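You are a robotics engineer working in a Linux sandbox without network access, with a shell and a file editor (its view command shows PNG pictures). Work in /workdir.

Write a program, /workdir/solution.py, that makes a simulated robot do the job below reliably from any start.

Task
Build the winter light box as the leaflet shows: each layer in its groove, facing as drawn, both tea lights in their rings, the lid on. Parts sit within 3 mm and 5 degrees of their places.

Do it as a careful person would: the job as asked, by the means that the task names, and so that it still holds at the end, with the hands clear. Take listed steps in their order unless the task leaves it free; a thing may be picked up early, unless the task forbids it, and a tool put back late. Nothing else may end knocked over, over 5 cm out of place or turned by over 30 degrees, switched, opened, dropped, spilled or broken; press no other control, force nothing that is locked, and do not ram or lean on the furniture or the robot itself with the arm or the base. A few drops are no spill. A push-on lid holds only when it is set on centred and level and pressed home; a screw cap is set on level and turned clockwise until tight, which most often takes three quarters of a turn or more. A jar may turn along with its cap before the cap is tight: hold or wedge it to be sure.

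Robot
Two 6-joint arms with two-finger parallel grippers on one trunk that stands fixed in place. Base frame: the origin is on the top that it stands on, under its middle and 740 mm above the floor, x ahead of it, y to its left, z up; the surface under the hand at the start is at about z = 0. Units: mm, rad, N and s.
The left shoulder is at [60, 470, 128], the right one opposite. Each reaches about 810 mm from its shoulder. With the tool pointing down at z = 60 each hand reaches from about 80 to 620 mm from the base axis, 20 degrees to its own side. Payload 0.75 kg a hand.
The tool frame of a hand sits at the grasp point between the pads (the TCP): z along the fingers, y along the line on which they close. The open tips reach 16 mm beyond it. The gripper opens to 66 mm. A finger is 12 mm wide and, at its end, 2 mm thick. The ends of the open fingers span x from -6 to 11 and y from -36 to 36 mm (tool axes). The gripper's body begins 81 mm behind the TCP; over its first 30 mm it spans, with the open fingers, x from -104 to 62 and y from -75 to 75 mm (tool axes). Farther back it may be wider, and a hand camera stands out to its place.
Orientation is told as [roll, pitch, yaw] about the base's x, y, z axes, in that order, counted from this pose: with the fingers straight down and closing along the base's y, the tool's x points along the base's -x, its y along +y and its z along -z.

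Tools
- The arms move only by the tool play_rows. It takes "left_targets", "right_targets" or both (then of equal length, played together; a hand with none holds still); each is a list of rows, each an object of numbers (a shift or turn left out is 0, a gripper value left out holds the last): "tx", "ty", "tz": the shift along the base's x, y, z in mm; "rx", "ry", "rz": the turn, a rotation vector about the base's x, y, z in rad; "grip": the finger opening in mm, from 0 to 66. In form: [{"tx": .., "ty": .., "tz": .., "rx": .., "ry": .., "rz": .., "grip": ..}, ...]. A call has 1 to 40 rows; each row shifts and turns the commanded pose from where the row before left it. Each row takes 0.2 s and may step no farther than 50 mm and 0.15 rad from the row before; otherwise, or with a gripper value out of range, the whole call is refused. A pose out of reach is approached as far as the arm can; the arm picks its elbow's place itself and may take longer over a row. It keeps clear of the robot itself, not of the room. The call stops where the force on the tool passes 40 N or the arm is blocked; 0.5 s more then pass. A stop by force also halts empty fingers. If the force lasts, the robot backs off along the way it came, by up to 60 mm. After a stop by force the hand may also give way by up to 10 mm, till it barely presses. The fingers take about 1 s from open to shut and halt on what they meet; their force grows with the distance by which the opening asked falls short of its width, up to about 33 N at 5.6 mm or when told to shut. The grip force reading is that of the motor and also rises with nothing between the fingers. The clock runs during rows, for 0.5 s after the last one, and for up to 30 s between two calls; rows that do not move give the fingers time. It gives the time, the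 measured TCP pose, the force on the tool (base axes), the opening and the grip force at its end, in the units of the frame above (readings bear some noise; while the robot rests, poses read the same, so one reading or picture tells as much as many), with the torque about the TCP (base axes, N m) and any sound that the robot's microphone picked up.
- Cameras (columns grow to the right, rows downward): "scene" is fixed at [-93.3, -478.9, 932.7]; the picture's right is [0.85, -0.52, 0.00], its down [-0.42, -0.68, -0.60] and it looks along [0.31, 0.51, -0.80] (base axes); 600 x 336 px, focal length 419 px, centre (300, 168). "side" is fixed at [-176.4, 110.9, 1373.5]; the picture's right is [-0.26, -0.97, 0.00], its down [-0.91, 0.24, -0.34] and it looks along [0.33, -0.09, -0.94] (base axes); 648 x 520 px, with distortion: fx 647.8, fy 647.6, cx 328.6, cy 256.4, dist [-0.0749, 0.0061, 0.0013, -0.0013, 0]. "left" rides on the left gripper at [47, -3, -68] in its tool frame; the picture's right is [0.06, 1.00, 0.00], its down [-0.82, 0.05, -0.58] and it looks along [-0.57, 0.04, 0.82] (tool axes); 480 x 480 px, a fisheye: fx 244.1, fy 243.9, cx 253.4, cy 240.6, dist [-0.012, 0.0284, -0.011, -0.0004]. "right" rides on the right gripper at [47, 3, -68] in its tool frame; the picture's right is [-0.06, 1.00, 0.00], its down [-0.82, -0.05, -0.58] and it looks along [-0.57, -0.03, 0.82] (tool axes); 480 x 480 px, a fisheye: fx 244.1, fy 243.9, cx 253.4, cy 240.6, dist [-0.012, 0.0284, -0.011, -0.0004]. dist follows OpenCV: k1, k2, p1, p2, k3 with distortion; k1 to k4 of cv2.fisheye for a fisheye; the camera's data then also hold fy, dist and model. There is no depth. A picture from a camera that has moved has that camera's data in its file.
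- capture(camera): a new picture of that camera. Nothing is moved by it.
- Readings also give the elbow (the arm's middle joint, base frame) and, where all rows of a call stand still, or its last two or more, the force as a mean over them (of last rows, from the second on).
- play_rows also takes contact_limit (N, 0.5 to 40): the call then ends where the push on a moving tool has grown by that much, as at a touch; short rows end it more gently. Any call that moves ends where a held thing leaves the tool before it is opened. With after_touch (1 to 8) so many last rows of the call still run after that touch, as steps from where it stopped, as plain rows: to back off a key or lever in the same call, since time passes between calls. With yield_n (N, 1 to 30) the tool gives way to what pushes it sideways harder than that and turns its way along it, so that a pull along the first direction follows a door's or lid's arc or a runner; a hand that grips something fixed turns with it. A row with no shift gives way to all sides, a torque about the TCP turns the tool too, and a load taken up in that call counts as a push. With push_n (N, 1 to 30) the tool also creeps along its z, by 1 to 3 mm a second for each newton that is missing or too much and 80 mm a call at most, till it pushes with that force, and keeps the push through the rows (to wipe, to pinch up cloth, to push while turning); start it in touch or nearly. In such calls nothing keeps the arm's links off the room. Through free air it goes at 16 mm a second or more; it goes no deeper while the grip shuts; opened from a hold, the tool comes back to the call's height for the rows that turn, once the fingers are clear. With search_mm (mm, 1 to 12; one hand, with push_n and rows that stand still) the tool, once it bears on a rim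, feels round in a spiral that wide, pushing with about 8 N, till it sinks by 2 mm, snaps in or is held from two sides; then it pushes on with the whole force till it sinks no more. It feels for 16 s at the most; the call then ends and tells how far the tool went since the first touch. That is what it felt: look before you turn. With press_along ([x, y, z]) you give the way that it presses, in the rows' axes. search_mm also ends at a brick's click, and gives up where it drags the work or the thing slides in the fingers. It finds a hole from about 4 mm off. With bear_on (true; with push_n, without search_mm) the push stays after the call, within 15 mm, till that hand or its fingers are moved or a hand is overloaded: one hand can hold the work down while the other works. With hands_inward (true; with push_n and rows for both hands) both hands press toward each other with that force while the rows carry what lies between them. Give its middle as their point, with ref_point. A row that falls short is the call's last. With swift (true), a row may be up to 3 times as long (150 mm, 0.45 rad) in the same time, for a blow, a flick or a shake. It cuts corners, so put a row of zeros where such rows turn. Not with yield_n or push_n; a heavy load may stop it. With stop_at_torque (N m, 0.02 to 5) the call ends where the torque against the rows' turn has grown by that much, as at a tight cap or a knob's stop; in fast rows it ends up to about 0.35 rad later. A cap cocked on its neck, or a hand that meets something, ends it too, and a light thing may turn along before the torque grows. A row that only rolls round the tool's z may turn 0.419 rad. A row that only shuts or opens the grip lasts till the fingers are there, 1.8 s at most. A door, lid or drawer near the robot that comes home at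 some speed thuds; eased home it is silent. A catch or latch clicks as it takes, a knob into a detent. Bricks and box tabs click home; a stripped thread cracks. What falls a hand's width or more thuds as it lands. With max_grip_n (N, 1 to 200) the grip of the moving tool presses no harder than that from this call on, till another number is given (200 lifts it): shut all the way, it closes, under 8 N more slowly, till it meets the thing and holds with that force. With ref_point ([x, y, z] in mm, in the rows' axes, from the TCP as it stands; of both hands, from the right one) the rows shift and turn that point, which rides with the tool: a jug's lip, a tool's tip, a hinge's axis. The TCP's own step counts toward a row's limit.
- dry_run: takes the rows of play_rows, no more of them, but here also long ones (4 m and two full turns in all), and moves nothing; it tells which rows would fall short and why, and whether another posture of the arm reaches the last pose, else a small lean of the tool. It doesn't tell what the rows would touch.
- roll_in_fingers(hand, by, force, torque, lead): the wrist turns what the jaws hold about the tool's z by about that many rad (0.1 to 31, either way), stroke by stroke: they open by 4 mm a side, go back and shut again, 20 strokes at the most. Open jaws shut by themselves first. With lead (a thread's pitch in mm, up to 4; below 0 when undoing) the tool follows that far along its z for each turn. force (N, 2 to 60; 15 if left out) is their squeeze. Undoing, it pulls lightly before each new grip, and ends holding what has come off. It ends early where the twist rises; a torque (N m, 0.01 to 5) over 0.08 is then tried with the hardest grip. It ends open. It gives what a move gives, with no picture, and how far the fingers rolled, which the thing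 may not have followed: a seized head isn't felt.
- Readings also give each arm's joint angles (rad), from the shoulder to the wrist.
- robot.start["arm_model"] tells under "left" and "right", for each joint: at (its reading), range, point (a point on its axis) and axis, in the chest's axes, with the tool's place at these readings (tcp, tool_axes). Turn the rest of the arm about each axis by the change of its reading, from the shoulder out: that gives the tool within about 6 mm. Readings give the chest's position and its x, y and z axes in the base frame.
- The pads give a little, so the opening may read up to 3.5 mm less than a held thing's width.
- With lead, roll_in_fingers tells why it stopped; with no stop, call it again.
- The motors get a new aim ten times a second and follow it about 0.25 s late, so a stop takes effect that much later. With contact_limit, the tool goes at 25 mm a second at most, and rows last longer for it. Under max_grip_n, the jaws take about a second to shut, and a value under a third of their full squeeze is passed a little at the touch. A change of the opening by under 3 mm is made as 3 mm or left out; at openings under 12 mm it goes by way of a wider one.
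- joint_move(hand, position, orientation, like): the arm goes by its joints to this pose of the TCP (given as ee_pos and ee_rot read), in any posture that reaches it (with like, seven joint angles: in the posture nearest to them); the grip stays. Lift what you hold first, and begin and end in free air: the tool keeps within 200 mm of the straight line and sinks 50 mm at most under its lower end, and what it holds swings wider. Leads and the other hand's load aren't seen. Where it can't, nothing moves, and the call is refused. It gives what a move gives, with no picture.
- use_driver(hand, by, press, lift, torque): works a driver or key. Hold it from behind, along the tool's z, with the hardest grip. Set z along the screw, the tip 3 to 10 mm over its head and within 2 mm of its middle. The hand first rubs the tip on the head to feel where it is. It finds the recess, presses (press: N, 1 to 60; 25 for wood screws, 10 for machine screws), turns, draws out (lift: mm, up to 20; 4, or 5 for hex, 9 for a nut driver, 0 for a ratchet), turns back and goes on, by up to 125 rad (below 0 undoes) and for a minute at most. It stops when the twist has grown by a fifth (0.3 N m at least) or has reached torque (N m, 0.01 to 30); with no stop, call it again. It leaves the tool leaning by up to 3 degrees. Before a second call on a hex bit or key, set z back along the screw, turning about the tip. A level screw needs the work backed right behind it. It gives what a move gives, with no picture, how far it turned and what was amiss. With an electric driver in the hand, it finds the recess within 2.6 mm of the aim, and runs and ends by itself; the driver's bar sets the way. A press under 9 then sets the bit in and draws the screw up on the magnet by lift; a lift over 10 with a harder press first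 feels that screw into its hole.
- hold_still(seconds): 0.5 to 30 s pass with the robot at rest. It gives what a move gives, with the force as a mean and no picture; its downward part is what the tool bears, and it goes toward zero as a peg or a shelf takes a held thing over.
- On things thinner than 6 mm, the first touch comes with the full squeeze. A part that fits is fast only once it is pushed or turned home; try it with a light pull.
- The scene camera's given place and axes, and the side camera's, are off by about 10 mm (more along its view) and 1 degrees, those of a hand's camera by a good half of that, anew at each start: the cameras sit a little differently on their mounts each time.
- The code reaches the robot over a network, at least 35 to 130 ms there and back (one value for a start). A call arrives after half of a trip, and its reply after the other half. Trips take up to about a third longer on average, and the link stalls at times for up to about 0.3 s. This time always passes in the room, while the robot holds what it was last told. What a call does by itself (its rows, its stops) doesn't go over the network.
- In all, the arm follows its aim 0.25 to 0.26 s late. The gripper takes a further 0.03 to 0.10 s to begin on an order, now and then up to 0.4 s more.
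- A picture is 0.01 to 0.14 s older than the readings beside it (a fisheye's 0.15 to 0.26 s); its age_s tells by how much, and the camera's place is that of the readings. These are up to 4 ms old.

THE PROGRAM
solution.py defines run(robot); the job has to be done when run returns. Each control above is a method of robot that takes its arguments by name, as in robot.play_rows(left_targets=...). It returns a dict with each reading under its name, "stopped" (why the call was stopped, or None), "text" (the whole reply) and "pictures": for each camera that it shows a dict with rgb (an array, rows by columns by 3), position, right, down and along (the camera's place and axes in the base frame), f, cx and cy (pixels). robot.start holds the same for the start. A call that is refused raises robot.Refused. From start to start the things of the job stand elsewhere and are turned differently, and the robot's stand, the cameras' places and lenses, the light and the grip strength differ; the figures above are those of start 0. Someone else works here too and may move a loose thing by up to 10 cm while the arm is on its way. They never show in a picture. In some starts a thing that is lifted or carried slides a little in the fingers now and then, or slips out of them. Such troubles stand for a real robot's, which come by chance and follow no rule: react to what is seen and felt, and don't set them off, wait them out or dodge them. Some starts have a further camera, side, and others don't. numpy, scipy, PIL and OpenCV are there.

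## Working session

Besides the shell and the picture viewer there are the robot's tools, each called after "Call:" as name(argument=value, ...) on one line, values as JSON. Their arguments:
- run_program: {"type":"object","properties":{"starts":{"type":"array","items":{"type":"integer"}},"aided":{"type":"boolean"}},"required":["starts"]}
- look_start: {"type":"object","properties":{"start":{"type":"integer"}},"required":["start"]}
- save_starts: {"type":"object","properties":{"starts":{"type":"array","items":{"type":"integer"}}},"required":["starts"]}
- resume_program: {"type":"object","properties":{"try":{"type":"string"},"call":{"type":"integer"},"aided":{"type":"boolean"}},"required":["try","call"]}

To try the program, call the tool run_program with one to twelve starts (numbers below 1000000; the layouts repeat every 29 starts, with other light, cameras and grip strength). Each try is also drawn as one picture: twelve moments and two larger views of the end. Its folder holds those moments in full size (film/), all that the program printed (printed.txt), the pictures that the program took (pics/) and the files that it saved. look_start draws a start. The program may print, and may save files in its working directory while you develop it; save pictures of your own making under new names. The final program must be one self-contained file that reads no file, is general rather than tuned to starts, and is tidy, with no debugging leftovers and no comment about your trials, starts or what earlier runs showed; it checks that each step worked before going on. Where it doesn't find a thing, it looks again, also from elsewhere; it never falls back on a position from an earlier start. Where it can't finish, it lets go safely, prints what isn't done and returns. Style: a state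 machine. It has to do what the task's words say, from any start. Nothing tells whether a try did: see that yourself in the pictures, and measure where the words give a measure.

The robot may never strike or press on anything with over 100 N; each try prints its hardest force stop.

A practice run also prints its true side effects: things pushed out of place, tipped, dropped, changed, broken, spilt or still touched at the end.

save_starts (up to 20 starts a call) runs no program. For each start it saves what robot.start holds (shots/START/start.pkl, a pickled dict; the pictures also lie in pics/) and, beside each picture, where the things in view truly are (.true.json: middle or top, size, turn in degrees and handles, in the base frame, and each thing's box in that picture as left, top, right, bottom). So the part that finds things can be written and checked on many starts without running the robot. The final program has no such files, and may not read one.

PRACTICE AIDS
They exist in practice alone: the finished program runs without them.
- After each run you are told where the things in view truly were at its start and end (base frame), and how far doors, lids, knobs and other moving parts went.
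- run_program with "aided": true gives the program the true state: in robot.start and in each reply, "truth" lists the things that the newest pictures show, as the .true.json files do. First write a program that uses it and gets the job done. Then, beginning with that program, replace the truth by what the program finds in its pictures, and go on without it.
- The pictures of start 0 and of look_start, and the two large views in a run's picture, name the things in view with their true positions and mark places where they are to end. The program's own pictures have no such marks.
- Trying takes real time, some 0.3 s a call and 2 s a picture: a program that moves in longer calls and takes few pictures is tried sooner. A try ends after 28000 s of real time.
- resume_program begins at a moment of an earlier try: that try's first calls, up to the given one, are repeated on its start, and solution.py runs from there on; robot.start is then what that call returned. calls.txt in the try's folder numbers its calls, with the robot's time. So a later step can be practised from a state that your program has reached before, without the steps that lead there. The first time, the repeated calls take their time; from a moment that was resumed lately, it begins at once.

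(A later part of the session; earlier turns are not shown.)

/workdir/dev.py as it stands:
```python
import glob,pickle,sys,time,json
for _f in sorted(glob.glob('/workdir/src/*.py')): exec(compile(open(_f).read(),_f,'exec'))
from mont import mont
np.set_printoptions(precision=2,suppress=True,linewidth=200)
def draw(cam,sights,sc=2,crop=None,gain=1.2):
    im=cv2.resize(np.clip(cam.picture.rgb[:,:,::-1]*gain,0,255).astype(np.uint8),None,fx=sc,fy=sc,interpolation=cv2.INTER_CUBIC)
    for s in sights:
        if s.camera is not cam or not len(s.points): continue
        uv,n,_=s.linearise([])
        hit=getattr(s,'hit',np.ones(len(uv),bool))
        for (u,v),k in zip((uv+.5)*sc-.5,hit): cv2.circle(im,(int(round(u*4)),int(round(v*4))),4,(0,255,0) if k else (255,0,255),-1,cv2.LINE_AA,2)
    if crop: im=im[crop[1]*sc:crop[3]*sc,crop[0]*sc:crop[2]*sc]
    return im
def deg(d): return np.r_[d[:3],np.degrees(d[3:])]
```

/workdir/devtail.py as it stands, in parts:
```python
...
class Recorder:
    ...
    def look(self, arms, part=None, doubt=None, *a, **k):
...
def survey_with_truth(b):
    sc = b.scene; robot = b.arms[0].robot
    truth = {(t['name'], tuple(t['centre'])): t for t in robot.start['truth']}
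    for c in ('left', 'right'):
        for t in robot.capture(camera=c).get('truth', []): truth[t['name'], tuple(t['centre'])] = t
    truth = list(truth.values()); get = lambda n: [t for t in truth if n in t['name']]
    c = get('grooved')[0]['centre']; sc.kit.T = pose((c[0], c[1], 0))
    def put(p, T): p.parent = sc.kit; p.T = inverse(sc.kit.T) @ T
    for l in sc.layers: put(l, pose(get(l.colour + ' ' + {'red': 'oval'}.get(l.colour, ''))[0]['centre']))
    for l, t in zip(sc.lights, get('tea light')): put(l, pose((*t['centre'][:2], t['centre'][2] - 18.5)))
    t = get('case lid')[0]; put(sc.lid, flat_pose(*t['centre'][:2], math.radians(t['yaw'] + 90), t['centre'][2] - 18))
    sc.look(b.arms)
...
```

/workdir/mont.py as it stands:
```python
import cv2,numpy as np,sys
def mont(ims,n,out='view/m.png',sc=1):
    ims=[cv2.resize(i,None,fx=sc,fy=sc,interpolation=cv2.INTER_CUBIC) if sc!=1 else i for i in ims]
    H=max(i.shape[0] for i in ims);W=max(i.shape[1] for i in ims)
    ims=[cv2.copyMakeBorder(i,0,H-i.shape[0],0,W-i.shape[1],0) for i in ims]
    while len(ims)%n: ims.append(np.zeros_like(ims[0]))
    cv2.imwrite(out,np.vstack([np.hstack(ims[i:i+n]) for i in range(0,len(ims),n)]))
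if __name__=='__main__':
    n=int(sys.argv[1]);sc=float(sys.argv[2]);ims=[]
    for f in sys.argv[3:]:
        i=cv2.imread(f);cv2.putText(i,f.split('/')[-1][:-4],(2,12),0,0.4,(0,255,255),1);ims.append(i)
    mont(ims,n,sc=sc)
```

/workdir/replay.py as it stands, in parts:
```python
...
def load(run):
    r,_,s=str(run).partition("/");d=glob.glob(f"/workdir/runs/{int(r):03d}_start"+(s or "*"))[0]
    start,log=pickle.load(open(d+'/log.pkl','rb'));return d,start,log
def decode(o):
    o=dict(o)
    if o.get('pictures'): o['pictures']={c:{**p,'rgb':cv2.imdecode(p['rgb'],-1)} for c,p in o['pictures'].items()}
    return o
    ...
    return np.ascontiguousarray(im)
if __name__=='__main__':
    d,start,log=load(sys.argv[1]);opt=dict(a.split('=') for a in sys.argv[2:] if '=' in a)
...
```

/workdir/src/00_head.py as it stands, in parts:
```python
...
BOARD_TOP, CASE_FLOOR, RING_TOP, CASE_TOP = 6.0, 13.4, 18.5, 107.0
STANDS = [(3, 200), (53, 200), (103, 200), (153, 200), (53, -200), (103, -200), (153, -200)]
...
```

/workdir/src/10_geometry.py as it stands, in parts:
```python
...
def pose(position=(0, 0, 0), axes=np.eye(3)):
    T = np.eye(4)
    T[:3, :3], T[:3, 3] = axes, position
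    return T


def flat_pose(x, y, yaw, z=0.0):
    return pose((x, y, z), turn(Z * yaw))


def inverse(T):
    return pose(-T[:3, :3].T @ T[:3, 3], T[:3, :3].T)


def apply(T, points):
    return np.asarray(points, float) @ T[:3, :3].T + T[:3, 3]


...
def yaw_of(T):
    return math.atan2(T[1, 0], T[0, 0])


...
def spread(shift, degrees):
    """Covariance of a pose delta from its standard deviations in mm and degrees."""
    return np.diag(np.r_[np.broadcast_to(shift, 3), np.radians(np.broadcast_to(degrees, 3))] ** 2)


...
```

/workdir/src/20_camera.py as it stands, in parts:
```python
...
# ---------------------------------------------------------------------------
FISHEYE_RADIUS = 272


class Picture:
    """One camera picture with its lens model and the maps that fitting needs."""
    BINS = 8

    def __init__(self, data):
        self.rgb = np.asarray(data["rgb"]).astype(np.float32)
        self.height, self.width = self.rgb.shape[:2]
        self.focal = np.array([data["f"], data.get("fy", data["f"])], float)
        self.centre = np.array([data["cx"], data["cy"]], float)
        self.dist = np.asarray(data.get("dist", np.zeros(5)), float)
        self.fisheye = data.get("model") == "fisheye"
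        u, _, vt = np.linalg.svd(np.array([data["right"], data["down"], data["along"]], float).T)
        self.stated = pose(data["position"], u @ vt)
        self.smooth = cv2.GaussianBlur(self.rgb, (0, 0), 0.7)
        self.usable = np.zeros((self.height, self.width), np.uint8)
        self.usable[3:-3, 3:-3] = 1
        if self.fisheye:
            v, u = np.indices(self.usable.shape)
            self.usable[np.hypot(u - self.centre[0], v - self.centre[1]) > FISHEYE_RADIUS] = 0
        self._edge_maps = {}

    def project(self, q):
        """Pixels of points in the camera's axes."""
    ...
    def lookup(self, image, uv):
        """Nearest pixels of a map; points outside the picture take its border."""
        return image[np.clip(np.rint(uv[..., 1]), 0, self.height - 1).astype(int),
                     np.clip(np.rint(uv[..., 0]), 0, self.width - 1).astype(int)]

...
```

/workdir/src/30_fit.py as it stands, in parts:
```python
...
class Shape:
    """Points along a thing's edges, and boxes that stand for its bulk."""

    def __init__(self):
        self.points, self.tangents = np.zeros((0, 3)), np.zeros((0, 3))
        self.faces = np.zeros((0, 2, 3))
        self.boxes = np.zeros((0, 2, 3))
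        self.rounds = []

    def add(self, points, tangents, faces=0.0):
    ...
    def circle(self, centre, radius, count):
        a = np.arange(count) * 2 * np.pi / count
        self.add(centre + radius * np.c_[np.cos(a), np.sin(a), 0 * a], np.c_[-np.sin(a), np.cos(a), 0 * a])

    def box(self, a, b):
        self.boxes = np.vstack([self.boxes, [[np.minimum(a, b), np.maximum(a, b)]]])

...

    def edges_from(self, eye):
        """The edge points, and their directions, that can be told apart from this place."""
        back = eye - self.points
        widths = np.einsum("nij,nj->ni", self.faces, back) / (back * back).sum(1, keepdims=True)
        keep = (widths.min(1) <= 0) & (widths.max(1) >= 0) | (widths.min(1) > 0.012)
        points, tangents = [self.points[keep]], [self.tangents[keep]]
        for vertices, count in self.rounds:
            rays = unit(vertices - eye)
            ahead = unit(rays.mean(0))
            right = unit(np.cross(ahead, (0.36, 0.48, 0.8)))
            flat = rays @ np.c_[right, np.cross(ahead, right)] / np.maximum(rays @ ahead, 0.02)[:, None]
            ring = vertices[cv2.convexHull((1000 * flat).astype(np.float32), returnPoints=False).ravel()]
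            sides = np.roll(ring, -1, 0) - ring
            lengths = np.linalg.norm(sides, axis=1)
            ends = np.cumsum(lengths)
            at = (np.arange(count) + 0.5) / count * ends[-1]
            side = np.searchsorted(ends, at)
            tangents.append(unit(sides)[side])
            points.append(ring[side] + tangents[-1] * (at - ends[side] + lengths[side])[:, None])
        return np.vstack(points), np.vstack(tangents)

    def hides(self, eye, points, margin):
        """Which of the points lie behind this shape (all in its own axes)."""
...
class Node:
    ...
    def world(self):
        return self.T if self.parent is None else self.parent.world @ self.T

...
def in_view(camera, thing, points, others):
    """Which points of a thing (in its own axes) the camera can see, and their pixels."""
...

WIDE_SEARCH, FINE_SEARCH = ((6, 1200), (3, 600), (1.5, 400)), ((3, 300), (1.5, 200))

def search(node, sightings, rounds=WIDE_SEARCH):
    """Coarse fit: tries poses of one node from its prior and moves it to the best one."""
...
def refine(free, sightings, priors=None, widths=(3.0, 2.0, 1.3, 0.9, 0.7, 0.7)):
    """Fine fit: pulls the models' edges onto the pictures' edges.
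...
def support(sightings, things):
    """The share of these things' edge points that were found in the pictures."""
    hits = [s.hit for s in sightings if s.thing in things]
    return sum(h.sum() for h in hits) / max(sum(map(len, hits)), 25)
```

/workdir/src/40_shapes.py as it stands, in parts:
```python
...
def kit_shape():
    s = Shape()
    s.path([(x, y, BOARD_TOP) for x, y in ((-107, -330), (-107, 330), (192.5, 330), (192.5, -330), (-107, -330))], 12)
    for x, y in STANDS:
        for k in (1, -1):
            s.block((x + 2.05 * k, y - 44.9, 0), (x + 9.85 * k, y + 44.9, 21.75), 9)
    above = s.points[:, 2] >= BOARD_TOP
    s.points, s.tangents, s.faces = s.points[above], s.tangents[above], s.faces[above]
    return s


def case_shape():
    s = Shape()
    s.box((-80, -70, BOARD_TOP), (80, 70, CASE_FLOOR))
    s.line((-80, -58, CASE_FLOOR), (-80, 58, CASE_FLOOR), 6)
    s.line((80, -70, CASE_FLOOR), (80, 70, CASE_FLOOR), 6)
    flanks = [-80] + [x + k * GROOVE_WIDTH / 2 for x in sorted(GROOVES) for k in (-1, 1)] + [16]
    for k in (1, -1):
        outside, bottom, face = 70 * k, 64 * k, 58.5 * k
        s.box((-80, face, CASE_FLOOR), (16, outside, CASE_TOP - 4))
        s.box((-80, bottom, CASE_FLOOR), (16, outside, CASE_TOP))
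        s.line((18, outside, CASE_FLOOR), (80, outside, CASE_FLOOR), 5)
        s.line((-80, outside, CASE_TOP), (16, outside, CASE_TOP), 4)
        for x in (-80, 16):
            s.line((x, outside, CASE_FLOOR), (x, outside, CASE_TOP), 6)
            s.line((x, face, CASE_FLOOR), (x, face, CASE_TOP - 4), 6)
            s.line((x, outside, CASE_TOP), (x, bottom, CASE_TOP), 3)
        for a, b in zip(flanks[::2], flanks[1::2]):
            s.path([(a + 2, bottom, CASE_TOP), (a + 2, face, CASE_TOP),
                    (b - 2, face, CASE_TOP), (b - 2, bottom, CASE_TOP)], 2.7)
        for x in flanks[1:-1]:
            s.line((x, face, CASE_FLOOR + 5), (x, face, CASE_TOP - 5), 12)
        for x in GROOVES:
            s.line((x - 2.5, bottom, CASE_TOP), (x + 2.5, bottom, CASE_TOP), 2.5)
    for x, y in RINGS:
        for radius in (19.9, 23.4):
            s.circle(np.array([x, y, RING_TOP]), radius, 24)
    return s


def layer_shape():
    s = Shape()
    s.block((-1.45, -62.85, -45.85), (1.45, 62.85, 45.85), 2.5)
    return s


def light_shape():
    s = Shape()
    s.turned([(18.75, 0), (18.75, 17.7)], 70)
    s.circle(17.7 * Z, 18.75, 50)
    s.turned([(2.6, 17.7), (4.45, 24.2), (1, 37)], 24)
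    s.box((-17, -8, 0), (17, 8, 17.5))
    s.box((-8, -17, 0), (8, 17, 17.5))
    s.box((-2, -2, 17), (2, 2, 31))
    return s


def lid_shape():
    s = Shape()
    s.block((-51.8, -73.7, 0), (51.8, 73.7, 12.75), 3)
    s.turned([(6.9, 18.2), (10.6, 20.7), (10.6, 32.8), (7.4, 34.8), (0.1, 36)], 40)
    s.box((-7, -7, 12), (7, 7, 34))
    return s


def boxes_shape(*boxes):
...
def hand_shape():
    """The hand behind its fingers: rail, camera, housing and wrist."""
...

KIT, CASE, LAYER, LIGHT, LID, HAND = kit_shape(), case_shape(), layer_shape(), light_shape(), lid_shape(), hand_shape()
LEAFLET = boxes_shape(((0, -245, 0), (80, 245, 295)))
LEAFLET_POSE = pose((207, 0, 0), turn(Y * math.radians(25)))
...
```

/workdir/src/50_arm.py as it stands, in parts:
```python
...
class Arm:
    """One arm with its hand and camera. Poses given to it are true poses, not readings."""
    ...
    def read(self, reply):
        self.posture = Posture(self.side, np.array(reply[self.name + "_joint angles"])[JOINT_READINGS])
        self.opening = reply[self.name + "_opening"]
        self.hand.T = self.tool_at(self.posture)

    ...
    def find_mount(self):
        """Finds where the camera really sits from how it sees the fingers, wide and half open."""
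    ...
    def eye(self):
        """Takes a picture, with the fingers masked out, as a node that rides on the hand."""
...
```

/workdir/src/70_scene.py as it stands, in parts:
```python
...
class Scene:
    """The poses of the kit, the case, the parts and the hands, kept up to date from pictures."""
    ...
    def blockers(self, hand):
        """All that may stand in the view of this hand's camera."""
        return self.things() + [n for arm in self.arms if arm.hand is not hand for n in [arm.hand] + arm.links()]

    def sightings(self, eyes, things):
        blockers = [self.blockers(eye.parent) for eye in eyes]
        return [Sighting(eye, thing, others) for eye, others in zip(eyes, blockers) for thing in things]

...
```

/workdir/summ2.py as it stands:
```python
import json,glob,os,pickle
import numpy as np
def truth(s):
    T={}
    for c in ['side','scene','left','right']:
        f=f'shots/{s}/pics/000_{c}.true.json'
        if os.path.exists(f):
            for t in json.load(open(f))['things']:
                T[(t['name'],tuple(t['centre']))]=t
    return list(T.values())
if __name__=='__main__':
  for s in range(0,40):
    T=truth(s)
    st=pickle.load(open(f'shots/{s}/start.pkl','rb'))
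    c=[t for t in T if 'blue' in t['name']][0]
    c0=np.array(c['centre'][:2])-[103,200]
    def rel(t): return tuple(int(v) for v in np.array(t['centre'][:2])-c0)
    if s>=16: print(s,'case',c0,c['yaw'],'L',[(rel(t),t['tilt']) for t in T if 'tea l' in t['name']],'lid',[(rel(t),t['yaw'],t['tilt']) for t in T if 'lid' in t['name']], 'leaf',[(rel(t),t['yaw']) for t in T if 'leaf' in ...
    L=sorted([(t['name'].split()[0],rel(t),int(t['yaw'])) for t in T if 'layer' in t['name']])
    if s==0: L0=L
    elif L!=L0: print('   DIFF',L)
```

View /workdir/view/m.png

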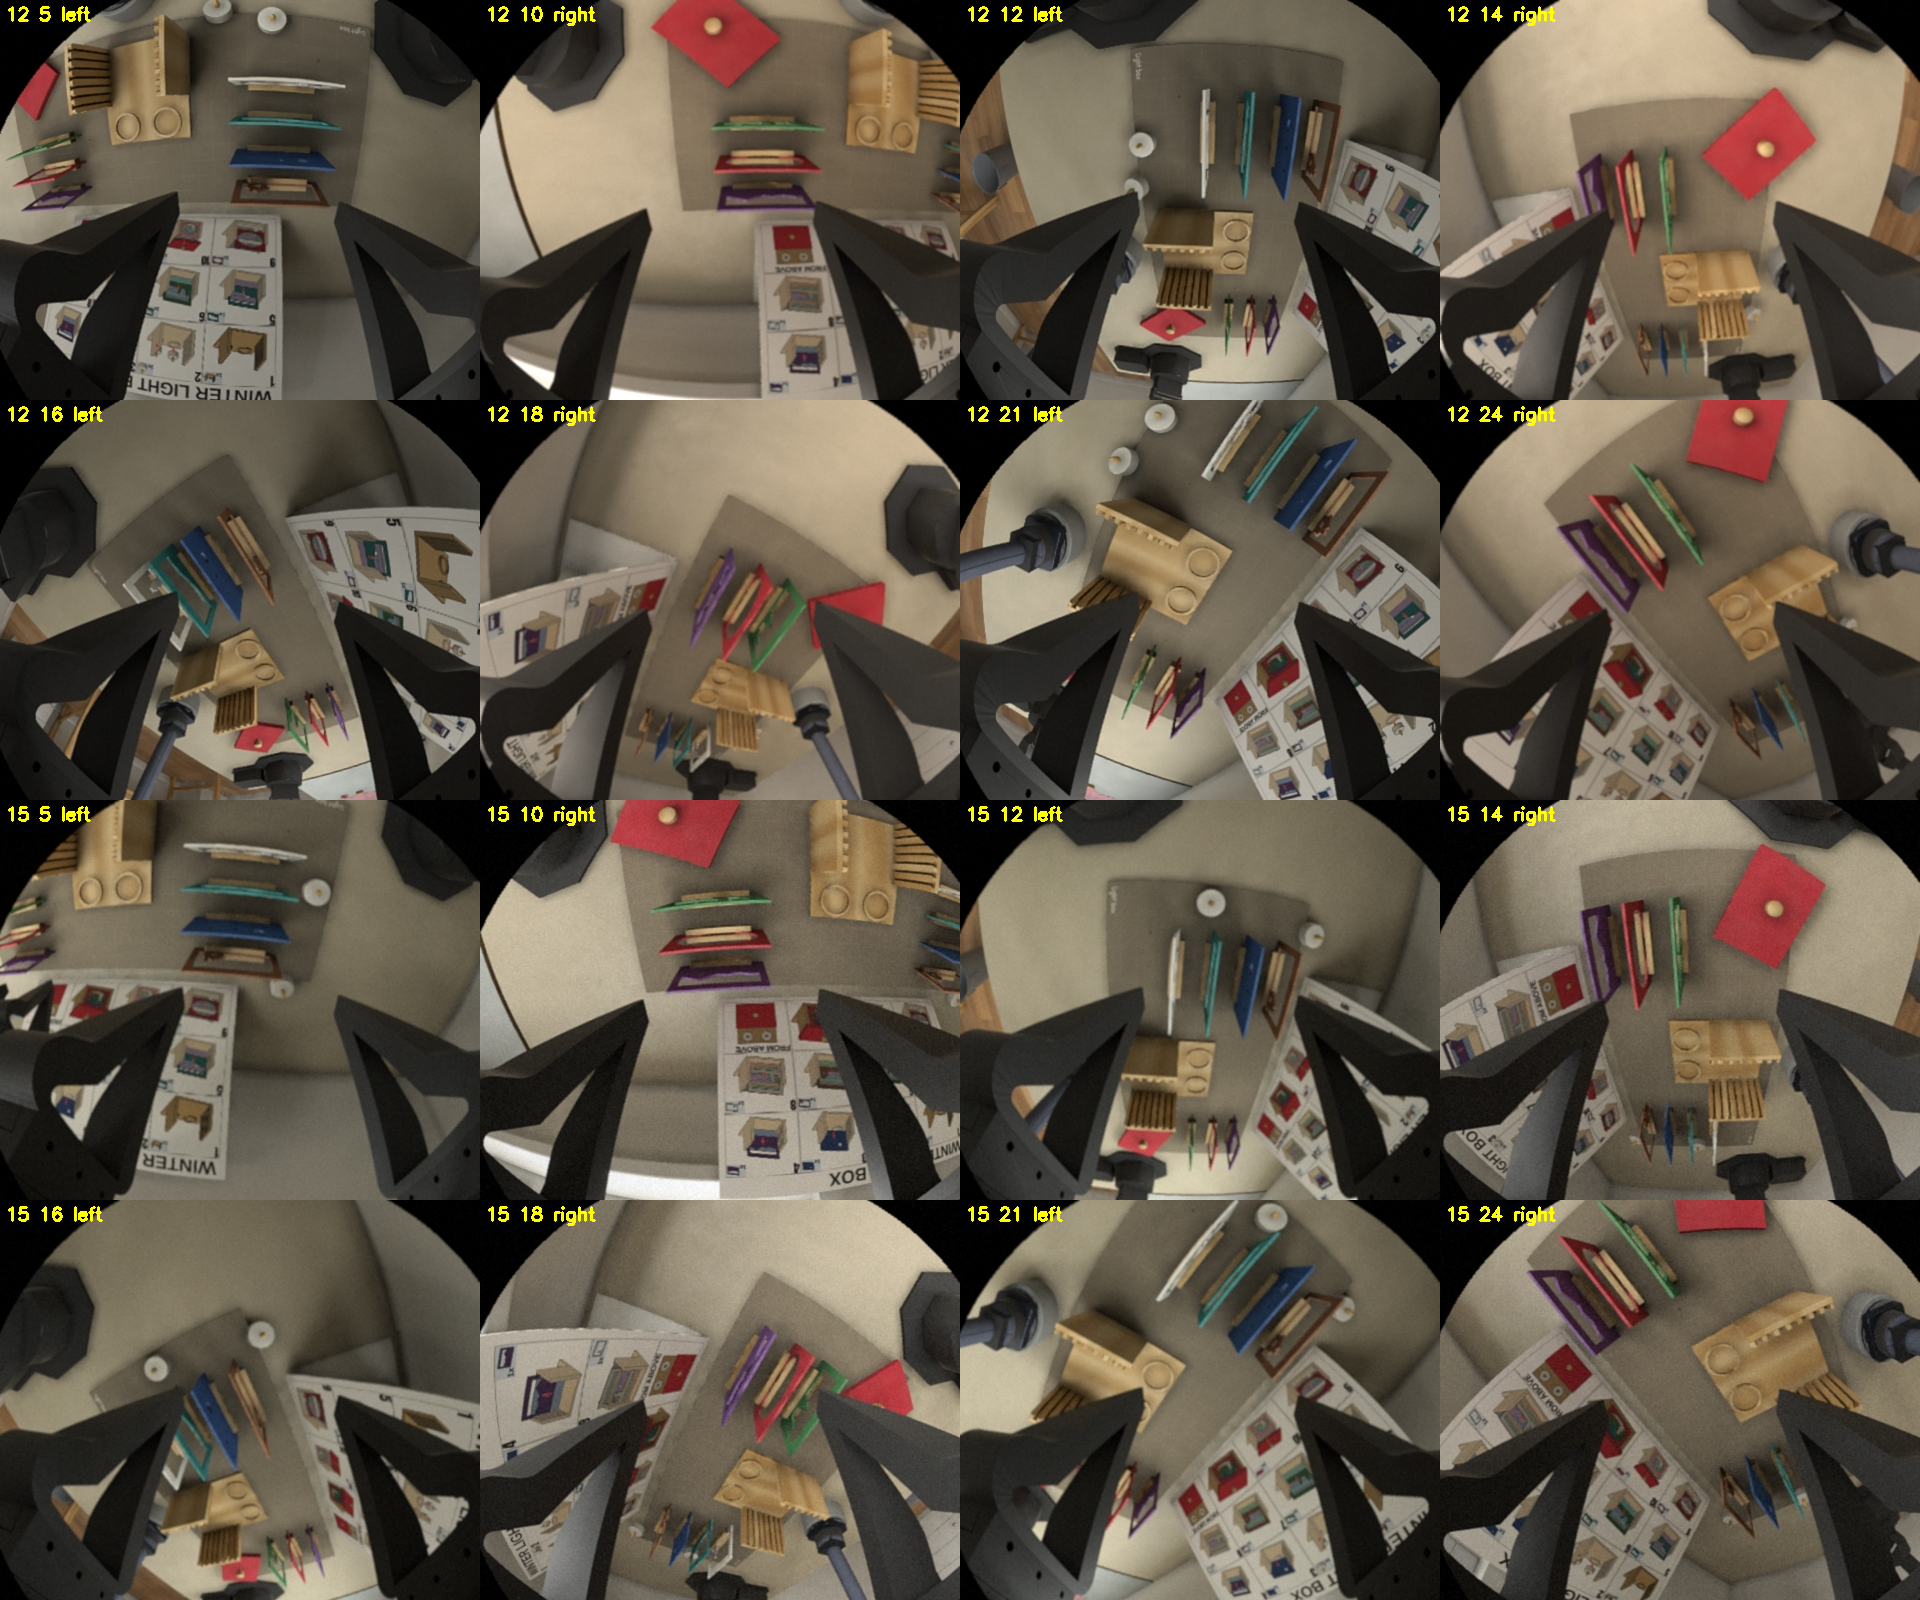

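```bash
cd /workdir && cat > views.py <<'E'
"""views.pkl: for run 11, every lookout picture with its posture, mount and truth-based fit"""
from dev import *
from replay import load,decode
from summ2 import truth
class Stub:
    def __init__(s,start): s.start=start
def arm_at(start,log,name):
    """yields (arm, n) with the arm set to each lookout"""
    stub=Stub(start);arm=Arm(stub,name)
    idx=[i for i,(n,k,o) in enumerate(log) if n=='capture' and k['camera']==name]
    seq=iter([log[i-1][2] for i in idx[:2]]);caps=iter(idx[:2])
    stub.play_rows=lambda **k: next(seq);stub.capture=lambda **k: decode(log[next(caps)][2])
    arm.find_mount()
    return arm,idx[1:]
def set_truth(sc,s):
    T=truth(s);get=lambda n:[t for t in T if n in t['name']]
    c=get('blue')[0]['centre'];sc.kit.T=pose((c[0]-103,c[1]-200,0))
    def put(p,T): p.parent=sc.kit;p.T=inverse(sc.kit.T)@T
    for l in sc.layers: put(l,pose(get(l.colour+' '+{'red':'oval'}.get(l.colour,''))[0]['centre']))
    for l,t in zip(sc.lights,get('tea light')): put(l,pose((*t['centre'][:2],t['centre'][2]-18.5)))
    t=get('case lid')[0];put(sc.lid,flat_pose(*t['centre'][:2],math.radians(t['yaw']+90),t['centre'][2]-18))
STARTS=[0,1,3,4,6,7,8,9,11,12,13,15]
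if __name__=='__main__':
  out=[]
  for s in STARTS:
    d,start,log=load(f'11/{s}')
    arms,idxs=zip(*[arm_at(start,log,n) for n in ('left','right')])
    sc=Scene(list(arms));set_truth(sc,s)
    for k in range(4):
        for arm,idx in zip(arms,idxs):
            i=idx[k];[a.read(log[i-1][2]) for a in arms];arm.robot.capture=lambda **kw: decode(log[i][2])
            sc.look([arm]);e=sc.eyes[0]
            sup=support(sc.seen,[sc.kit,sc.case])
            def samp(th,pts):
                keep,uv=in_view(e,th,np.array(pts,float),sc.blockers(arm.hand))
                return e.picture.lookup(e.picture.smooth,uv[keep])
            C={'median':np.median(e.picture.smooth[:200][e.picture.usable[:200]>0],0)[None]}
            C['board']=samp(sc.kit,[(x,y,6) for x in (-90,-40,175) for y in range(-300,301,30)])
            C['table']=samp(sc.kit,[(x,y,0) for x in (-130,) for y in range(-300,301,30)]+[(x,y,0) for x in range(-100,180,30) for y in (350,-350)])
            C['wood']=samp(sc.case,[(x,y,13.6) for x in range(-70,80,14) for y in range(-50,51,14)]+[(x,y,z) for x in range(-70,10,14) for y in (-70.3,70.3) for z in range(25,100,14)])
            for l in sc.layers: C[l.colour]=samp(l,[(0,y,46) for y in range(-58,59,4)])
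            C['light']=np.vstack([samp(l,[(12*np.cos(a),12*np.sin(a),17.8) for a in np.arange(12)*np.pi/6]) for l in sc.lights])
            C['lid']=samp(sc.lid,[(x,y,13) for x in (-40,-20,20,40) for y in range(-60,61,20)])
            out.append((s,k,arm.name,sup,C))
    print(s,np.round([o[3] for o in out[-8:]],2))
  pickle.dump(out,open('colours.pkl','wb'))
E
python views.py; cat > t9.py <<'E'
import pickle,numpy as np
np.set_printoptions(precision=2,suppress=True,linewidth=200)
out=pickle.load(open('colours.pkl','rb'))
def f(c):
    l=np.log(c+12);return np.c_[l[:,0]-l[:,1],l[:,2]-l[:,1],l.mean(1)]
for name in out[0][4]:
    A=np.array([np.median(f(C[name]),0)-(0 if name=='median' else f(C['median'])[0]) for s,k,a,sup,C in out if len(C[name])>(0 if name=='median' else 6) and sup>0.6])
    print(f'{name:7s}',len(A),'med',np.median(A,0),'5%',np.percentile(A,3,0),'95%',np.percentile(A,97,0))
E
python t9.py
```

```text
0 [0.95 0.86 0.95 0.9  0.92 0.82 0.94 0.86]
1 [0.89 0.84 0.89 0.89 0.92 0.8  0.93 0.85]
3 [0.89 0.89 0.92 0.89 0.87 0.86 0.9  0.9 ]
4 [0.92 0.91 0.91 0.93 0.91 0.88 0.93 0.87]
6 [0.88 0.86 0.91 0.89 0.87 0.87 0.89 0.86]
7 [0.91 0.85 0.91 0.8  0.94 0.72 0.96 0.83]
8 [0.91 0.91 0.92 0.94 0.89 0.88 0.93 0.92]
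9 [0.9  0.85 0.9  0.91 0.87 0.77 0.93 0.86]
11 [0.9  0.89 0.86 0.94 0.77 0.88 0.9  0.9 ]
12 [0.92 0.84 0.9  0.86 0.89 0.8  0.9  0.85]
13 [0.91 0.86 0.88 0.89 0.83 0.84 0.94 0.88]
15 [0.8  0.85 0.77 0.83 0.79 0.8  0.74 0.88]
median  96 med [ 0.13 -0.18  4.75] 5% [ 0.06 -0.25  4.53] 95% [ 0.26 -0.14  5.01]
board   96 med [-0.01  0.01 -0.16] 5% [-0.15 -0.03 -0.44] 95% [0.02 0.06 0.06]
table   96 med [-0.03  0.01  0.22] 5% [-0.16 -0.03 -0.12] 95% [0.   0.07 0.42]
wood    96 med [ 0.09 -0.19 -0.01] 5% [-0.03 -0.25 -0.45] 95% [ 0.13 -0.13  0.22]
blue    81 med [-0.25  0.38 -0.21] 5% [-0.36  0.23 -0.57] 95% [-0.15  0.47  0.06]
purple  86 med [0.07 0.35 0.05] 5% [-0.05  0.24 -0.29] 95% [0.16 0.49 0.44]
teal    86 med [-0.48  0.11 -0.16] 5% [-0.57  0.04 -0.45] 95% [-0.28  0.18  0.15]
green   91 med [-0.34 -0.1   0.1 ] 5% [-0.51 -0.18 -0.27] 95% [-0.15 -0.04  0.41]
brown   79 med [ 0.12 -0.06 -0.21] 5% [-0.   -0.12 -0.58] 95% [ 0.21 -0.01  0.12]
white   81 med [-0.07  0.1   0.43] 5% [-0.19  0.05 -0.02] 95% [-0.03  0.16  0.69]
red     89 med [ 0.45  0.14 -0.01] 5% [ 0.27  0.07 -0.45] 95% [0.63 0.3  0.42]
light   77 med [-0.06  0.08  0.39] 5% [-0.19  0.03 -0.01] 95% [-0.03  0.14  0.57]
lid     81 med [ 0.81  0.23 -0.16] 5% [ 0.69  0.2  -0.47] 95% [0.93 0.3  0.14]
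```

```bash
cd /workdir && cat > t9.py <<'E'
import pickle,numpy as np
np.set_printoptions(precision=2,suppress=True,linewidth=200)
out=pickle.load(open('colours.pkl','rb'))
def f(c):
    l=np.log(c+12);return np.c_[l[:,0]-l[:,1],l[:,2]-l[:,1],l.mean(1)]
for s in sorted({o[0] for o in out}):
    for arm in ('left','right'):
        print(s,arm[0],*[np.median(f(C['board']),0) for s_,k,a,sup,C in out if s_==s and a==arm], '|',[np.median(f(C['wood']),0) for s_,k,a,sup,C in out if s_==s and a==arm][1])
for name in out[0][4]:
    A=np.array([np.median(f(C[name]),0)-np.median(f(C['board']),0) for s,k,a,sup,C in out if len(C[name])>(0 if name=='median' else 6) and sup>0.6])
    print(f'{name:7s}',len(A),'med',np.median(A,0),'3%',np.percentile(A,3,0),'97%',np.percentile(A,97,0))
E
python t9.py
```

```text
0 l [ 0.14 -0.16  4.56] [ 0.14 -0.16  4.51] [ 0.14 -0.16  4.47] [ 0.14 -0.16  4.62] | [ 0.24 -0.34  4.51]
0 r [ 0.12 -0.17  4.66] [ 0.13 -0.17  4.55] [ 0.13 -0.17  4.41] [ 0.13 -0.17  4.58] | [ 0.24 -0.38  4.7 ]
1 l [ 0.06 -0.15  4.63] [ 0.07 -0.15  4.65] [ 0.06 -0.15  4.6 ] [ 0.07 -0.15  4.57] | [ 0.17 -0.34  4.66]
1 r [ 0.1  -0.17  4.64] [ 0.1  -0.17  4.56] [ 0.1  -0.17  4.56] [ 0.1  -0.17  4.58] | [ 0.22 -0.39  4.71]
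3 l [ 0.11 -0.19  4.59] [ 0.11 -0.19  4.63] [ 0.11 -0.19  4.62] [ 0.11 -0.2   4.62] | [ 0.21 -0.38  4.64]
3 r [ 0.13 -0.21  4.59] [ 0.12 -0.21  4.67] [ 0.12 -0.21  4.57] [ 0.12 -0.2   4.6 ] | [ 0.24 -0.43  4.83]
4 l [ 0.07 -0.16  4.7 ] [ 0.08 -0.16  4.64] [ 0.08 -0.16  4.65] [ 0.07 -0.16  4.64] | [ 0.17 -0.34  4.66]
4 r [ 0.11 -0.21  4.76] [ 0.11 -0.21  4.58] [ 0.11 -0.21  4.59] [ 0.11 -0.22  4.7 ] | [ 0.22 -0.44  4.82]
6 l [ 0.08 -0.17  4.58] [ 0.09 -0.17  4.48] [ 0.09 -0.17  4.56] [ 0.08 -0.17  4.63] | [ 0.18 -0.36  4.21]
6 r [ 0.09 -0.18  4.65] [ 0.08 -0.18  4.67] [ 0.08 -0.19  4.77] [ 0.08 -0.19  4.55] | [ 0.19 -0.4   4.87]
7 l [ 0.12 -0.16  4.71] [ 0.12 -0.17  4.68] [ 0.12 -0.17  4.66] [ 0.12 -0.17  4.65] | [ 0.22 -0.36  4.7 ]
7 r [ 0.09 -0.15  4.52] [ 0.09 -0.15  4.46] [ 0.09 -0.14  4.64] [ 0.09 -0.15  4.65] | [ 0.22 -0.36  4.7 ]
8 l [ 0.12 -0.18  4.57] [ 0.12 -0.18  4.52] [ 0.12 -0.18  4.52] [ 0.12 -0.18  4.58] | [ 0.22 -0.39  4.31]
8 r [ 0.12 -0.2   4.67] [ 0.12 -0.2   4.67] [ 0.12 -0.19  4.64] [ 0.12 -0.2   4.58] | [ 0.23 -0.41  4.93]
9 l [ 0.09 -0.16  4.65] [ 0.09 -0.16  4.67] [ 0.09 -0.16  4.68] [ 0.09 -0.16  4.72] | [ 0.19 -0.34  4.72]
9 r [ 0.11 -0.18  4.68] [ 0.12 -0.18  4.61] [ 0.11 -0.18  4.56] [ 0.11 -0.18  4.67] | [ 0.23 -0.38  4.77]
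11 l [ 0.12 -0.19  4.56] [ 0.11 -0.18  4.6 ] [ 0.11 -0.19  4.6 ] [ 0.11 -0.18  4.67] | [ 0.22 -0.4   4.35]
11 r [ 0.08 -0.14  4.43] [ 0.08 -0.14  4.41] [ 0.08 -0.14  4.52] [ 0.08 -0.14  4.44] | [ 0.19 -0.34  4.73]
12 l [ 0.08 -0.16  4.5 ] [ 0.08 -0.16  4.5 ] [ 0.08 -0.16  4.59] [ 0.08 -0.16  4.57] | [ 0.18 -0.35  4.61]
12 r [ 0.13 -0.2   4.59] [ 0.13 -0.2   4.71] [ 0.13 -0.2   4.58] [ 0.13 -0.2   4.59] | [ 0.24 -0.42  4.87]
13 l [ 0.08 -0.16  4.47] [ 0.08 -0.16  4.56] [ 0.08 -0.16  4.47] [ 0.08 -0.16  4.6 ] | [ 0.19 -0.37  4.32]
13 r [ 0.1  -0.16  4.54] [ 0.1  -0.15  4.56] [ 0.1  -0.15  4.62] [ 0.1  -0.15  4.59] | [ 0.21 -0.36  4.82]
15 l [ 0.08 -0.17  4.61] [ 0.07 -0.18  4.68] [ 0.07 -0.17  4.67] [ 0.07 -0.18  4.67] | [ 0.16 -0.33  4.73]
15 r [ 0.09 -0.17  4.62] [ 0.1  -0.17  4.58] [ 0.1  -0.17  4.62] [ 0.09 -0.17  4.63] | [ 0.2  -0.39  4.78]
median  96 med [ 0.01 -0.01  0.16] 3% [-0.02 -0.06 -0.06] 97% [0.15 0.03 0.44]
board   96 med [0. 0. 0.] 3% [0. 0. 0.] 97% [0. 0. 0.]
table   96 med [-0.02  0.    0.36] 3% [-0.03 -0.01  0.2 ] 97% [-0.01  0.03  0.56]
wood    96 med [ 0.1  -0.2   0.18] 3% [ 0.09 -0.22 -0.26] 97% [ 0.12 -0.16  0.31]
blue    81 med [-0.21  0.36 -0.05] 3% [-0.33  0.26 -0.34] 97% [-0.13  0.46  0.07]
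purple  86 med [0.1  0.35 0.25] 3% [ 0.06  0.24 -0.11] 97% [0.19 0.48 0.4 ]
teal    86 med [-0.44  0.1   0.04] 3% [-0.54  0.05 -0.17] 97% [-0.27  0.14  0.16]
green   91 med [-0.31 -0.11  0.25] 3% [-0.4  -0.17 -0.01] 97% [-0.15 -0.05  0.47]
brown   79 med [ 0.13 -0.06 -0.02] 3% [ 0.1  -0.12 -0.39] 97% [ 0.22 -0.04  0.13]
white   81 med [-0.06  0.1   0.57] 3% [-0.07  0.06  0.39] 97% [-0.05  0.11  0.73]
red     89 med [0.51 0.14 0.18] 3% [ 0.27  0.07 -0.33] 97% [0.66 0.25 0.42]
light   77 med [-0.06  0.08  0.51] 3% [-0.06  0.05  0.3 ] 97% [-0.04  0.09  0.7 ]
lid     81 med [0.84 0.23 0.04] 3% [ 0.77  0.21 -0.09] 97% [0.92 0.24 0.19]
```

```bash
cd /workdir && cp -r src old/src_v1 && python - <<'E'
import re
def sub(f,a,b,n=1):
    s=open(f).read(); assert a in s,(f,a); open(f,'w').write(s.replace(a,b,n))
# ---- colours
sub('src/20_camera.py','''FISHEYE_RADIUS = 272
''','''FISHEYE_RADIUS = 272
# A tint is the logarithm of red over green, of blue over green and, scaled down, of the brightness.
TINTS = {"board": (0.10, -0.17, 0.69), "wood": (0.21, -0.38, 0.71), "white": (0.04, -0.08, 0.77),
         "blue": (-0.15, 0.22, 0.68), "purple": (0.21, 0.19, 0.72), "teal": (-0.35, -0.07, 0.69),
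         "green": (-0.22, -0.29, 0.72), "brown": (0.25, -0.24, 0.68), "red": (0.85, 0.03, 0.70)}


def tint_of(rgb):
    level = np.log(rgb + 12)
    return np.stack([level[..., 0] - level[..., 1], level[..., 2] - level[..., 1], 0.15 * level.mean(-1)], -1)


def likeness(tints, colour):
    """How well tints match a named colour, from 0 to 1; strong colours are allowed to vary more."""
    width = 0.04 + 0.25 * math.dist(TINTS[colour], TINTS["board"])
    return 1 / (1 + (((tints - TINTS[colour]) / width) ** 2).sum(-1))
''')
sub('src/20_camera.py','''        self.usable = np.zeros(''','''        self.tints = tint_of(cv2.GaussianBlur(self.rgb, (0, 0), 1.0))
        self.usable = np.zeros(''')
sub('src/30_fit.py','''    """Points along a thing's edges, and boxes that stand for its bulk."""''','''    """Points along a thing's edges, boxes that stand for its bulk, and patches of known colour."""''')
sub('src/30_fit.py','''        self.rounds = []
''','''        self.rounds, self.patches = [], []
''')
sub('src/30_fit.py','''    def edges_from(self''','''    def patch(self, points, colour, weight):
        """Points that have this colour or, with a negative weight, that do not."""
        self.patches.append((np.array(points, float), colour, weight))

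    def edges_from(self''')
sub('src/30_fit.py','''WIDE_SEARCH, FINE''','''def sweep(camera, shape, places, others, count):
    """Roughest fit: the few flat poses (x, y, yaw, z) at which the shape's colours match best."""
    picture, view = camera.picture, inverse(camera.world)
    for other in others:
        into = inverse(other.world)
        places = places[~other.shape.hides(apply(into, camera.world[:3, 3]), apply(into, places[:, [0, 1, 3]] + 15 * Z), 0)]
    x, y, yaw, z = places.T
    cos, sin, score = np.cos(yaw), np.sin(yaw), np.zeros(len(places))
    for points, colour, weight in shape.patches:
        match = (likeness(picture.tints, colour) - 0.3) * picture.usable * weight / len(points)
        for a, b, c in points:
            score += picture.lookup(match, picture.project(apply(view, np.c_[x + a * cos - b * sin, y + a * sin + b * cos, z + c])))
    for _ in range(count if len(places) else 0):
        best = score.argmax()
        if score[best] < 0.1:
            break
        yield flat_pose(*places[best])
        score[np.hypot(x - x[best], y - y[best]) < 30] = 0


def grid(*axes):
    return np.stack(np.meshgrid(*axes), -1).reshape(-1, len(axes)).astype(float)


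WIDE_SEARCH, FINE''')
sub('src/40_shapes.py','''    above = s.points''','''    s.patch([(x + k, y + u, 22) for x, y in STANDS for k in (-6, 6) for u in (-30, 0, 30)], "wood", 0.5)
    s.patch([(x, y + u, z) for x, y in STANDS for u in (-50, 0, 50) for z in (30, 92)], "board", -0.5)
    s.patch([(x, y, 6) for x in (-90, 115, 170) for y in (-305, -100, -50, 0, 50, 100, 305)], "board", 0.5)
    s.patches += CASE.patches
    above = s.points''')
sub('src/40_shapes.py','''            s.circle(np.array([x, y, RING_TOP]), radius, 24)
''','''            s.circle(np.array([x, y, RING_TOP]), radius, 24)
    s.patch(np.vstack([grid((-70, -30, 10), (-64, 64), (30, 65, 100)), grid((26, 72), (-62, 0, 62), [14])]), "wood", 1.0)
    s.patch(np.vstack([grid((-70, -20, 30, 70), (-86, 86), [6]), grid((-96, 96), (-60, 0, 60), [6])]), "wood", -0.5)
''')
sub('src/40_shapes.py','''    s.box((-2, -2, 17), (2, 2, 31))
''','''    s.box((-2, -2, 17), (2, 2, 31))
    around = np.array([apply(flat_pose(0, 0, k * math.pi / 5), X) for k in range(10)])
    s.patch(13 * around + 18 * Z, "white", 1.0)
    s.patch(27 * around + 10 * Z, "white", -1.0)
    s.patch([22 * Z], "wood", 0.5)
''')
sub('src/40_shapes.py','''    s.box((-7, -7, 12), (7, 7, 34))
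''','''    s.box((-7, -7, 12), (7, 7, 34))
    s.patch(grid((-44, 44), (-66, -22, 22, 66), [13]), "red", 1.0)
    s.patch(np.vstack([grid((-63, 63), (-60, 0, 60), [8]), grid((-40, 40), (-85, 85), [8])]), "red", -0.5)
''')
sub('src/40_shapes.py','''KIT, CASE, LAYER, LIGHT, LID, HAND = kit_shape(), case_shape(), layer_shape(), light_shape(), lid_shape(), hand_shape()
''','''CASE, LAYER, LIGHT, LID, HAND = case_shape(), layer_shape(), light_shape(), lid_shape(), hand_shape()
KIT = kit_shape()
''')
E
cat > t10.py <<'E'
from views import *
for s in STARTS:
    d,start,log=load(f'11/{s}')
    arms,idxs=zip(*[arm_at(start,log,n) for n in ('left','right')])
    sc=Scene(list(arms));set_truth(sc,s);K=sc.kit.T
    out=''
    for k in range(4):
        for arm,idx in zip(arms,idxs):
            i=idx[k];[a.read(log[i-1][2]) for a in arms];arm.robot.capture=lambda **kw: decode(log[i][2])
            e=arm.eye();t0=time.time();T0=arm.hand.T
            r=[]
            for T in sweep(e,KIT,grid(np.arange(90,451,10),np.arange(-250,251,10),np.radians(np.arange(-30,31,6)),[0]),[],2):
                sc.kit.T=T;arm.hand.T=T0;arm.hand.cov=spread(12,2.5)
                things=[sc.kit,sc.case]+sc.layers
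                search(arm.hand,sc.sightings([e],things));refine([arm.hand],sc.sightings([e],things),[T0],(2.5,1.5,1.0));S=sc.sightings([e],things);refine([arm.hand],S,[T0],(1,.7))
                rel=inverse(T)@arm.hand.T
                r.append('%.2f/%d'%(support(S,things),np.linalg.norm((K@rel)[:3,3]-T0[:3,3])))
                if len(r)==1: r.append('(%d,%d,%d)'%(*(T[:2,3]-K[:2,3]),math.degrees(yaw_of(T))))
            out+=' | '+' '.join(r)
    print(s,out,'%.1fs'%(time.time()-t0))
E
python t10.py
```

```text
0  | 0.90/5 (-15,-20,0) 0.90/5 | 0.83/4 (-5,-10,6) 0.83/3 | 0.92/7 (-25,-30,0) 0.92/7 | 0.84/4 (-5,-20,6) 0.38/83 | 0.93/5 (-5,-20,0) 0.93/5 | 0.84/0 (5,-10,0) 0.32/71 | 0.92/6 (-15,-20,0) 0.91/6 | 0.81/4 (-5,-10,0) 0.81/4 0.7s
1  | 0.86/13 (-35,20,-6) 0.86/13 | 0.82/3 (5,0,0) 0.28/110 | 0.89/13 (-15,20,0) 0.27/60 | 0.74/5 (5,0,-6) 0.37/59 | 0.91/8 (-25,10,0) 0.35/72 | 0.83/2 (25,10,-6) 0.35/55 | 0.89/16 (-25,20,0) 0.89/16 | 0.79/1 (-5,0,-6) 0.79/1 0.6s
3  | 0.87/8 (-15,-30,0) 0.76/9 | 0.88/3 (-5,-10,0) 0.31/113 | 0.91/10 (-15,-40,-6) 0.28/93 | 0.87/2 (-45,-20,12) 0.87/2 | 0.88/7 (-15,-30,0) 0.87/6 | 0.87/0 (-5,0,0) 0.87/0 | 0.89/9 (-25,-20,-6) 0.88/9 | 0.87/2 (-15,-10,0) 0.88/2 0.6s
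4  | 0.90/7 (-15,-20,0) 0.26/228 | 0.89/14 (5,-30,-6) 0.90/14 | 0.90/9 (-15,-20,0) 0.91/9 | 0.92/14 (35,-60,6) 0.92/14 | 0.92/6 (-5,-10,-6) 0.29/156 | 0.87/7 (25,-20,-6) 0.49/46 | 0.88/8 (-15,-20,0) 0.88/8 | 0.88/15 (25,-40,0) 0.48/62 1.2s
6  | 0.87/5 (5,-10,0) 0.87/5 | 0.82/6 (-25,-10,0) 0.81/6 | 0.87/4 (5,-10,0) 0.87/4 | 0.82/5 (-25,-10,0) 0.83/6 | 0.87/2 (5,10,0) 0.87/2 | 0.90/2 (-25,0,0) 0.90/2 | 0.88/5 (5,-10,0) 0.88/5 | 0.80/6 (-15,-10,0) 0.78/6 0.7s
7  | 0.89/5 (-15,-20,0) 0.88/5 | 0.83/8 (15,-30,0) 0.83/8 | 0.89/7 (-15,-20,0) 0.88/7 | 0.75/8 (15,-40,0) 0.76/8 | 0.94/5 (-5,-20,0) 0.94/5 | 0.75/3 (15,-20,0) 0.23/182 | 0.91/6 (-15,-10,0) 0.91/6 | 0.80/8 (15,-30,0) 0.79/8 0.8s
8  | 0.91/3 (-15,0,0) 0.91/3 | 0.90/11 (25,0,0) 0.90/11 | 0.91/2 (-15,0,0) 0.41/94 | 0.89/12 (25,0,0) 0.89/12 | 0.91/2 (-15,-10,0) 0.32/147 | 0.89/9 (35,-20,0) 0.89/9 | 0.92/2 (-15,10,0) 0.93/2 | 0.87/15 (25,10,0) 0.88/15 0.6s
9  | 0.87/2 (-5,-10,0) 0.30/56 | 0.82/2 (5,10,0) 0.82/2 | 0.88/3 (-15,-10,0) 0.36/99 | 0.84/4 (5,20,0) 0.28/177 | 0.90/3 (-5,-20,0) 0.89/3 | 0.81/3 (15,20,0) 0.80/3 | 0.89/2 (-5,-10,0) 0.81/9 | 0.81/4 (15,20,0) 0.81/4 1.0s
11  | 0.88/6 (45,10,6) 0.87/6 | 0.87/5 (5,10,0) 0.86/5 | 0.87/5 (55,20,6) 0.35/151 | 0.88/6 (5,10,0) 0.89/6 | 0.83/2 (55,10,6) 0.32/179 | 0.89/5 (5,10,0) 0.34/55 | 0.91/5 (45,10,6) 0.91/5 | 0.83/7 (-5,10,0) 0.83/7 0.7s
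12  | 0.90/5 (15,0,0) 0.28/198 | 0.85/8 (25,10,0) 0.83/8 | 0.89/4 (15,0,0) 0.90/4 | 0.82/9 (15,10,0) 0.27/143 | 0.91/1 (35,20,0) 0.90/2 | 0.81/5 (35,-10,0) 0.81/5 | 0.88/5 (5,-10,0) 0.88/5 | 0.81/10 (15,20,0) 0.39/66 0.7s
13  | 0.87/0 (5,0,6) 0.39/73 | 0.86/4 (-25,10,0) 0.30/74 | 0.89/1 (5,0,0) 0.90/1 | 0.85/5 (-25,10,0) 0.27/102 | 0.86/2 (5,-10,0) 0.30/147 | 0.85/4 (-15,20,0) 0.25/131 | 0.92/1 (-5,10,0) 0.34/72 | 0.82/3 (-25,0,0) 0.30/20 0.8s
15  | 0.78/12 (-45,0,-6) 0.27/43 | 0.79/7 (-15,0,0) 0.84/5 | 0.84/6 (-55,-20,-6) 0.29/72 | 0.87/3 (-15,0,0) 0.87/3 | 0.84/5 (-65,-40,0) 0.85/5 | 0.82/3 (-5,10,0) 0.82/3 | 0.87/4 (-45,0,-6) 0.86/4 | 0.85/4 (-15,-10,0) 0.86/4 0.7s
```

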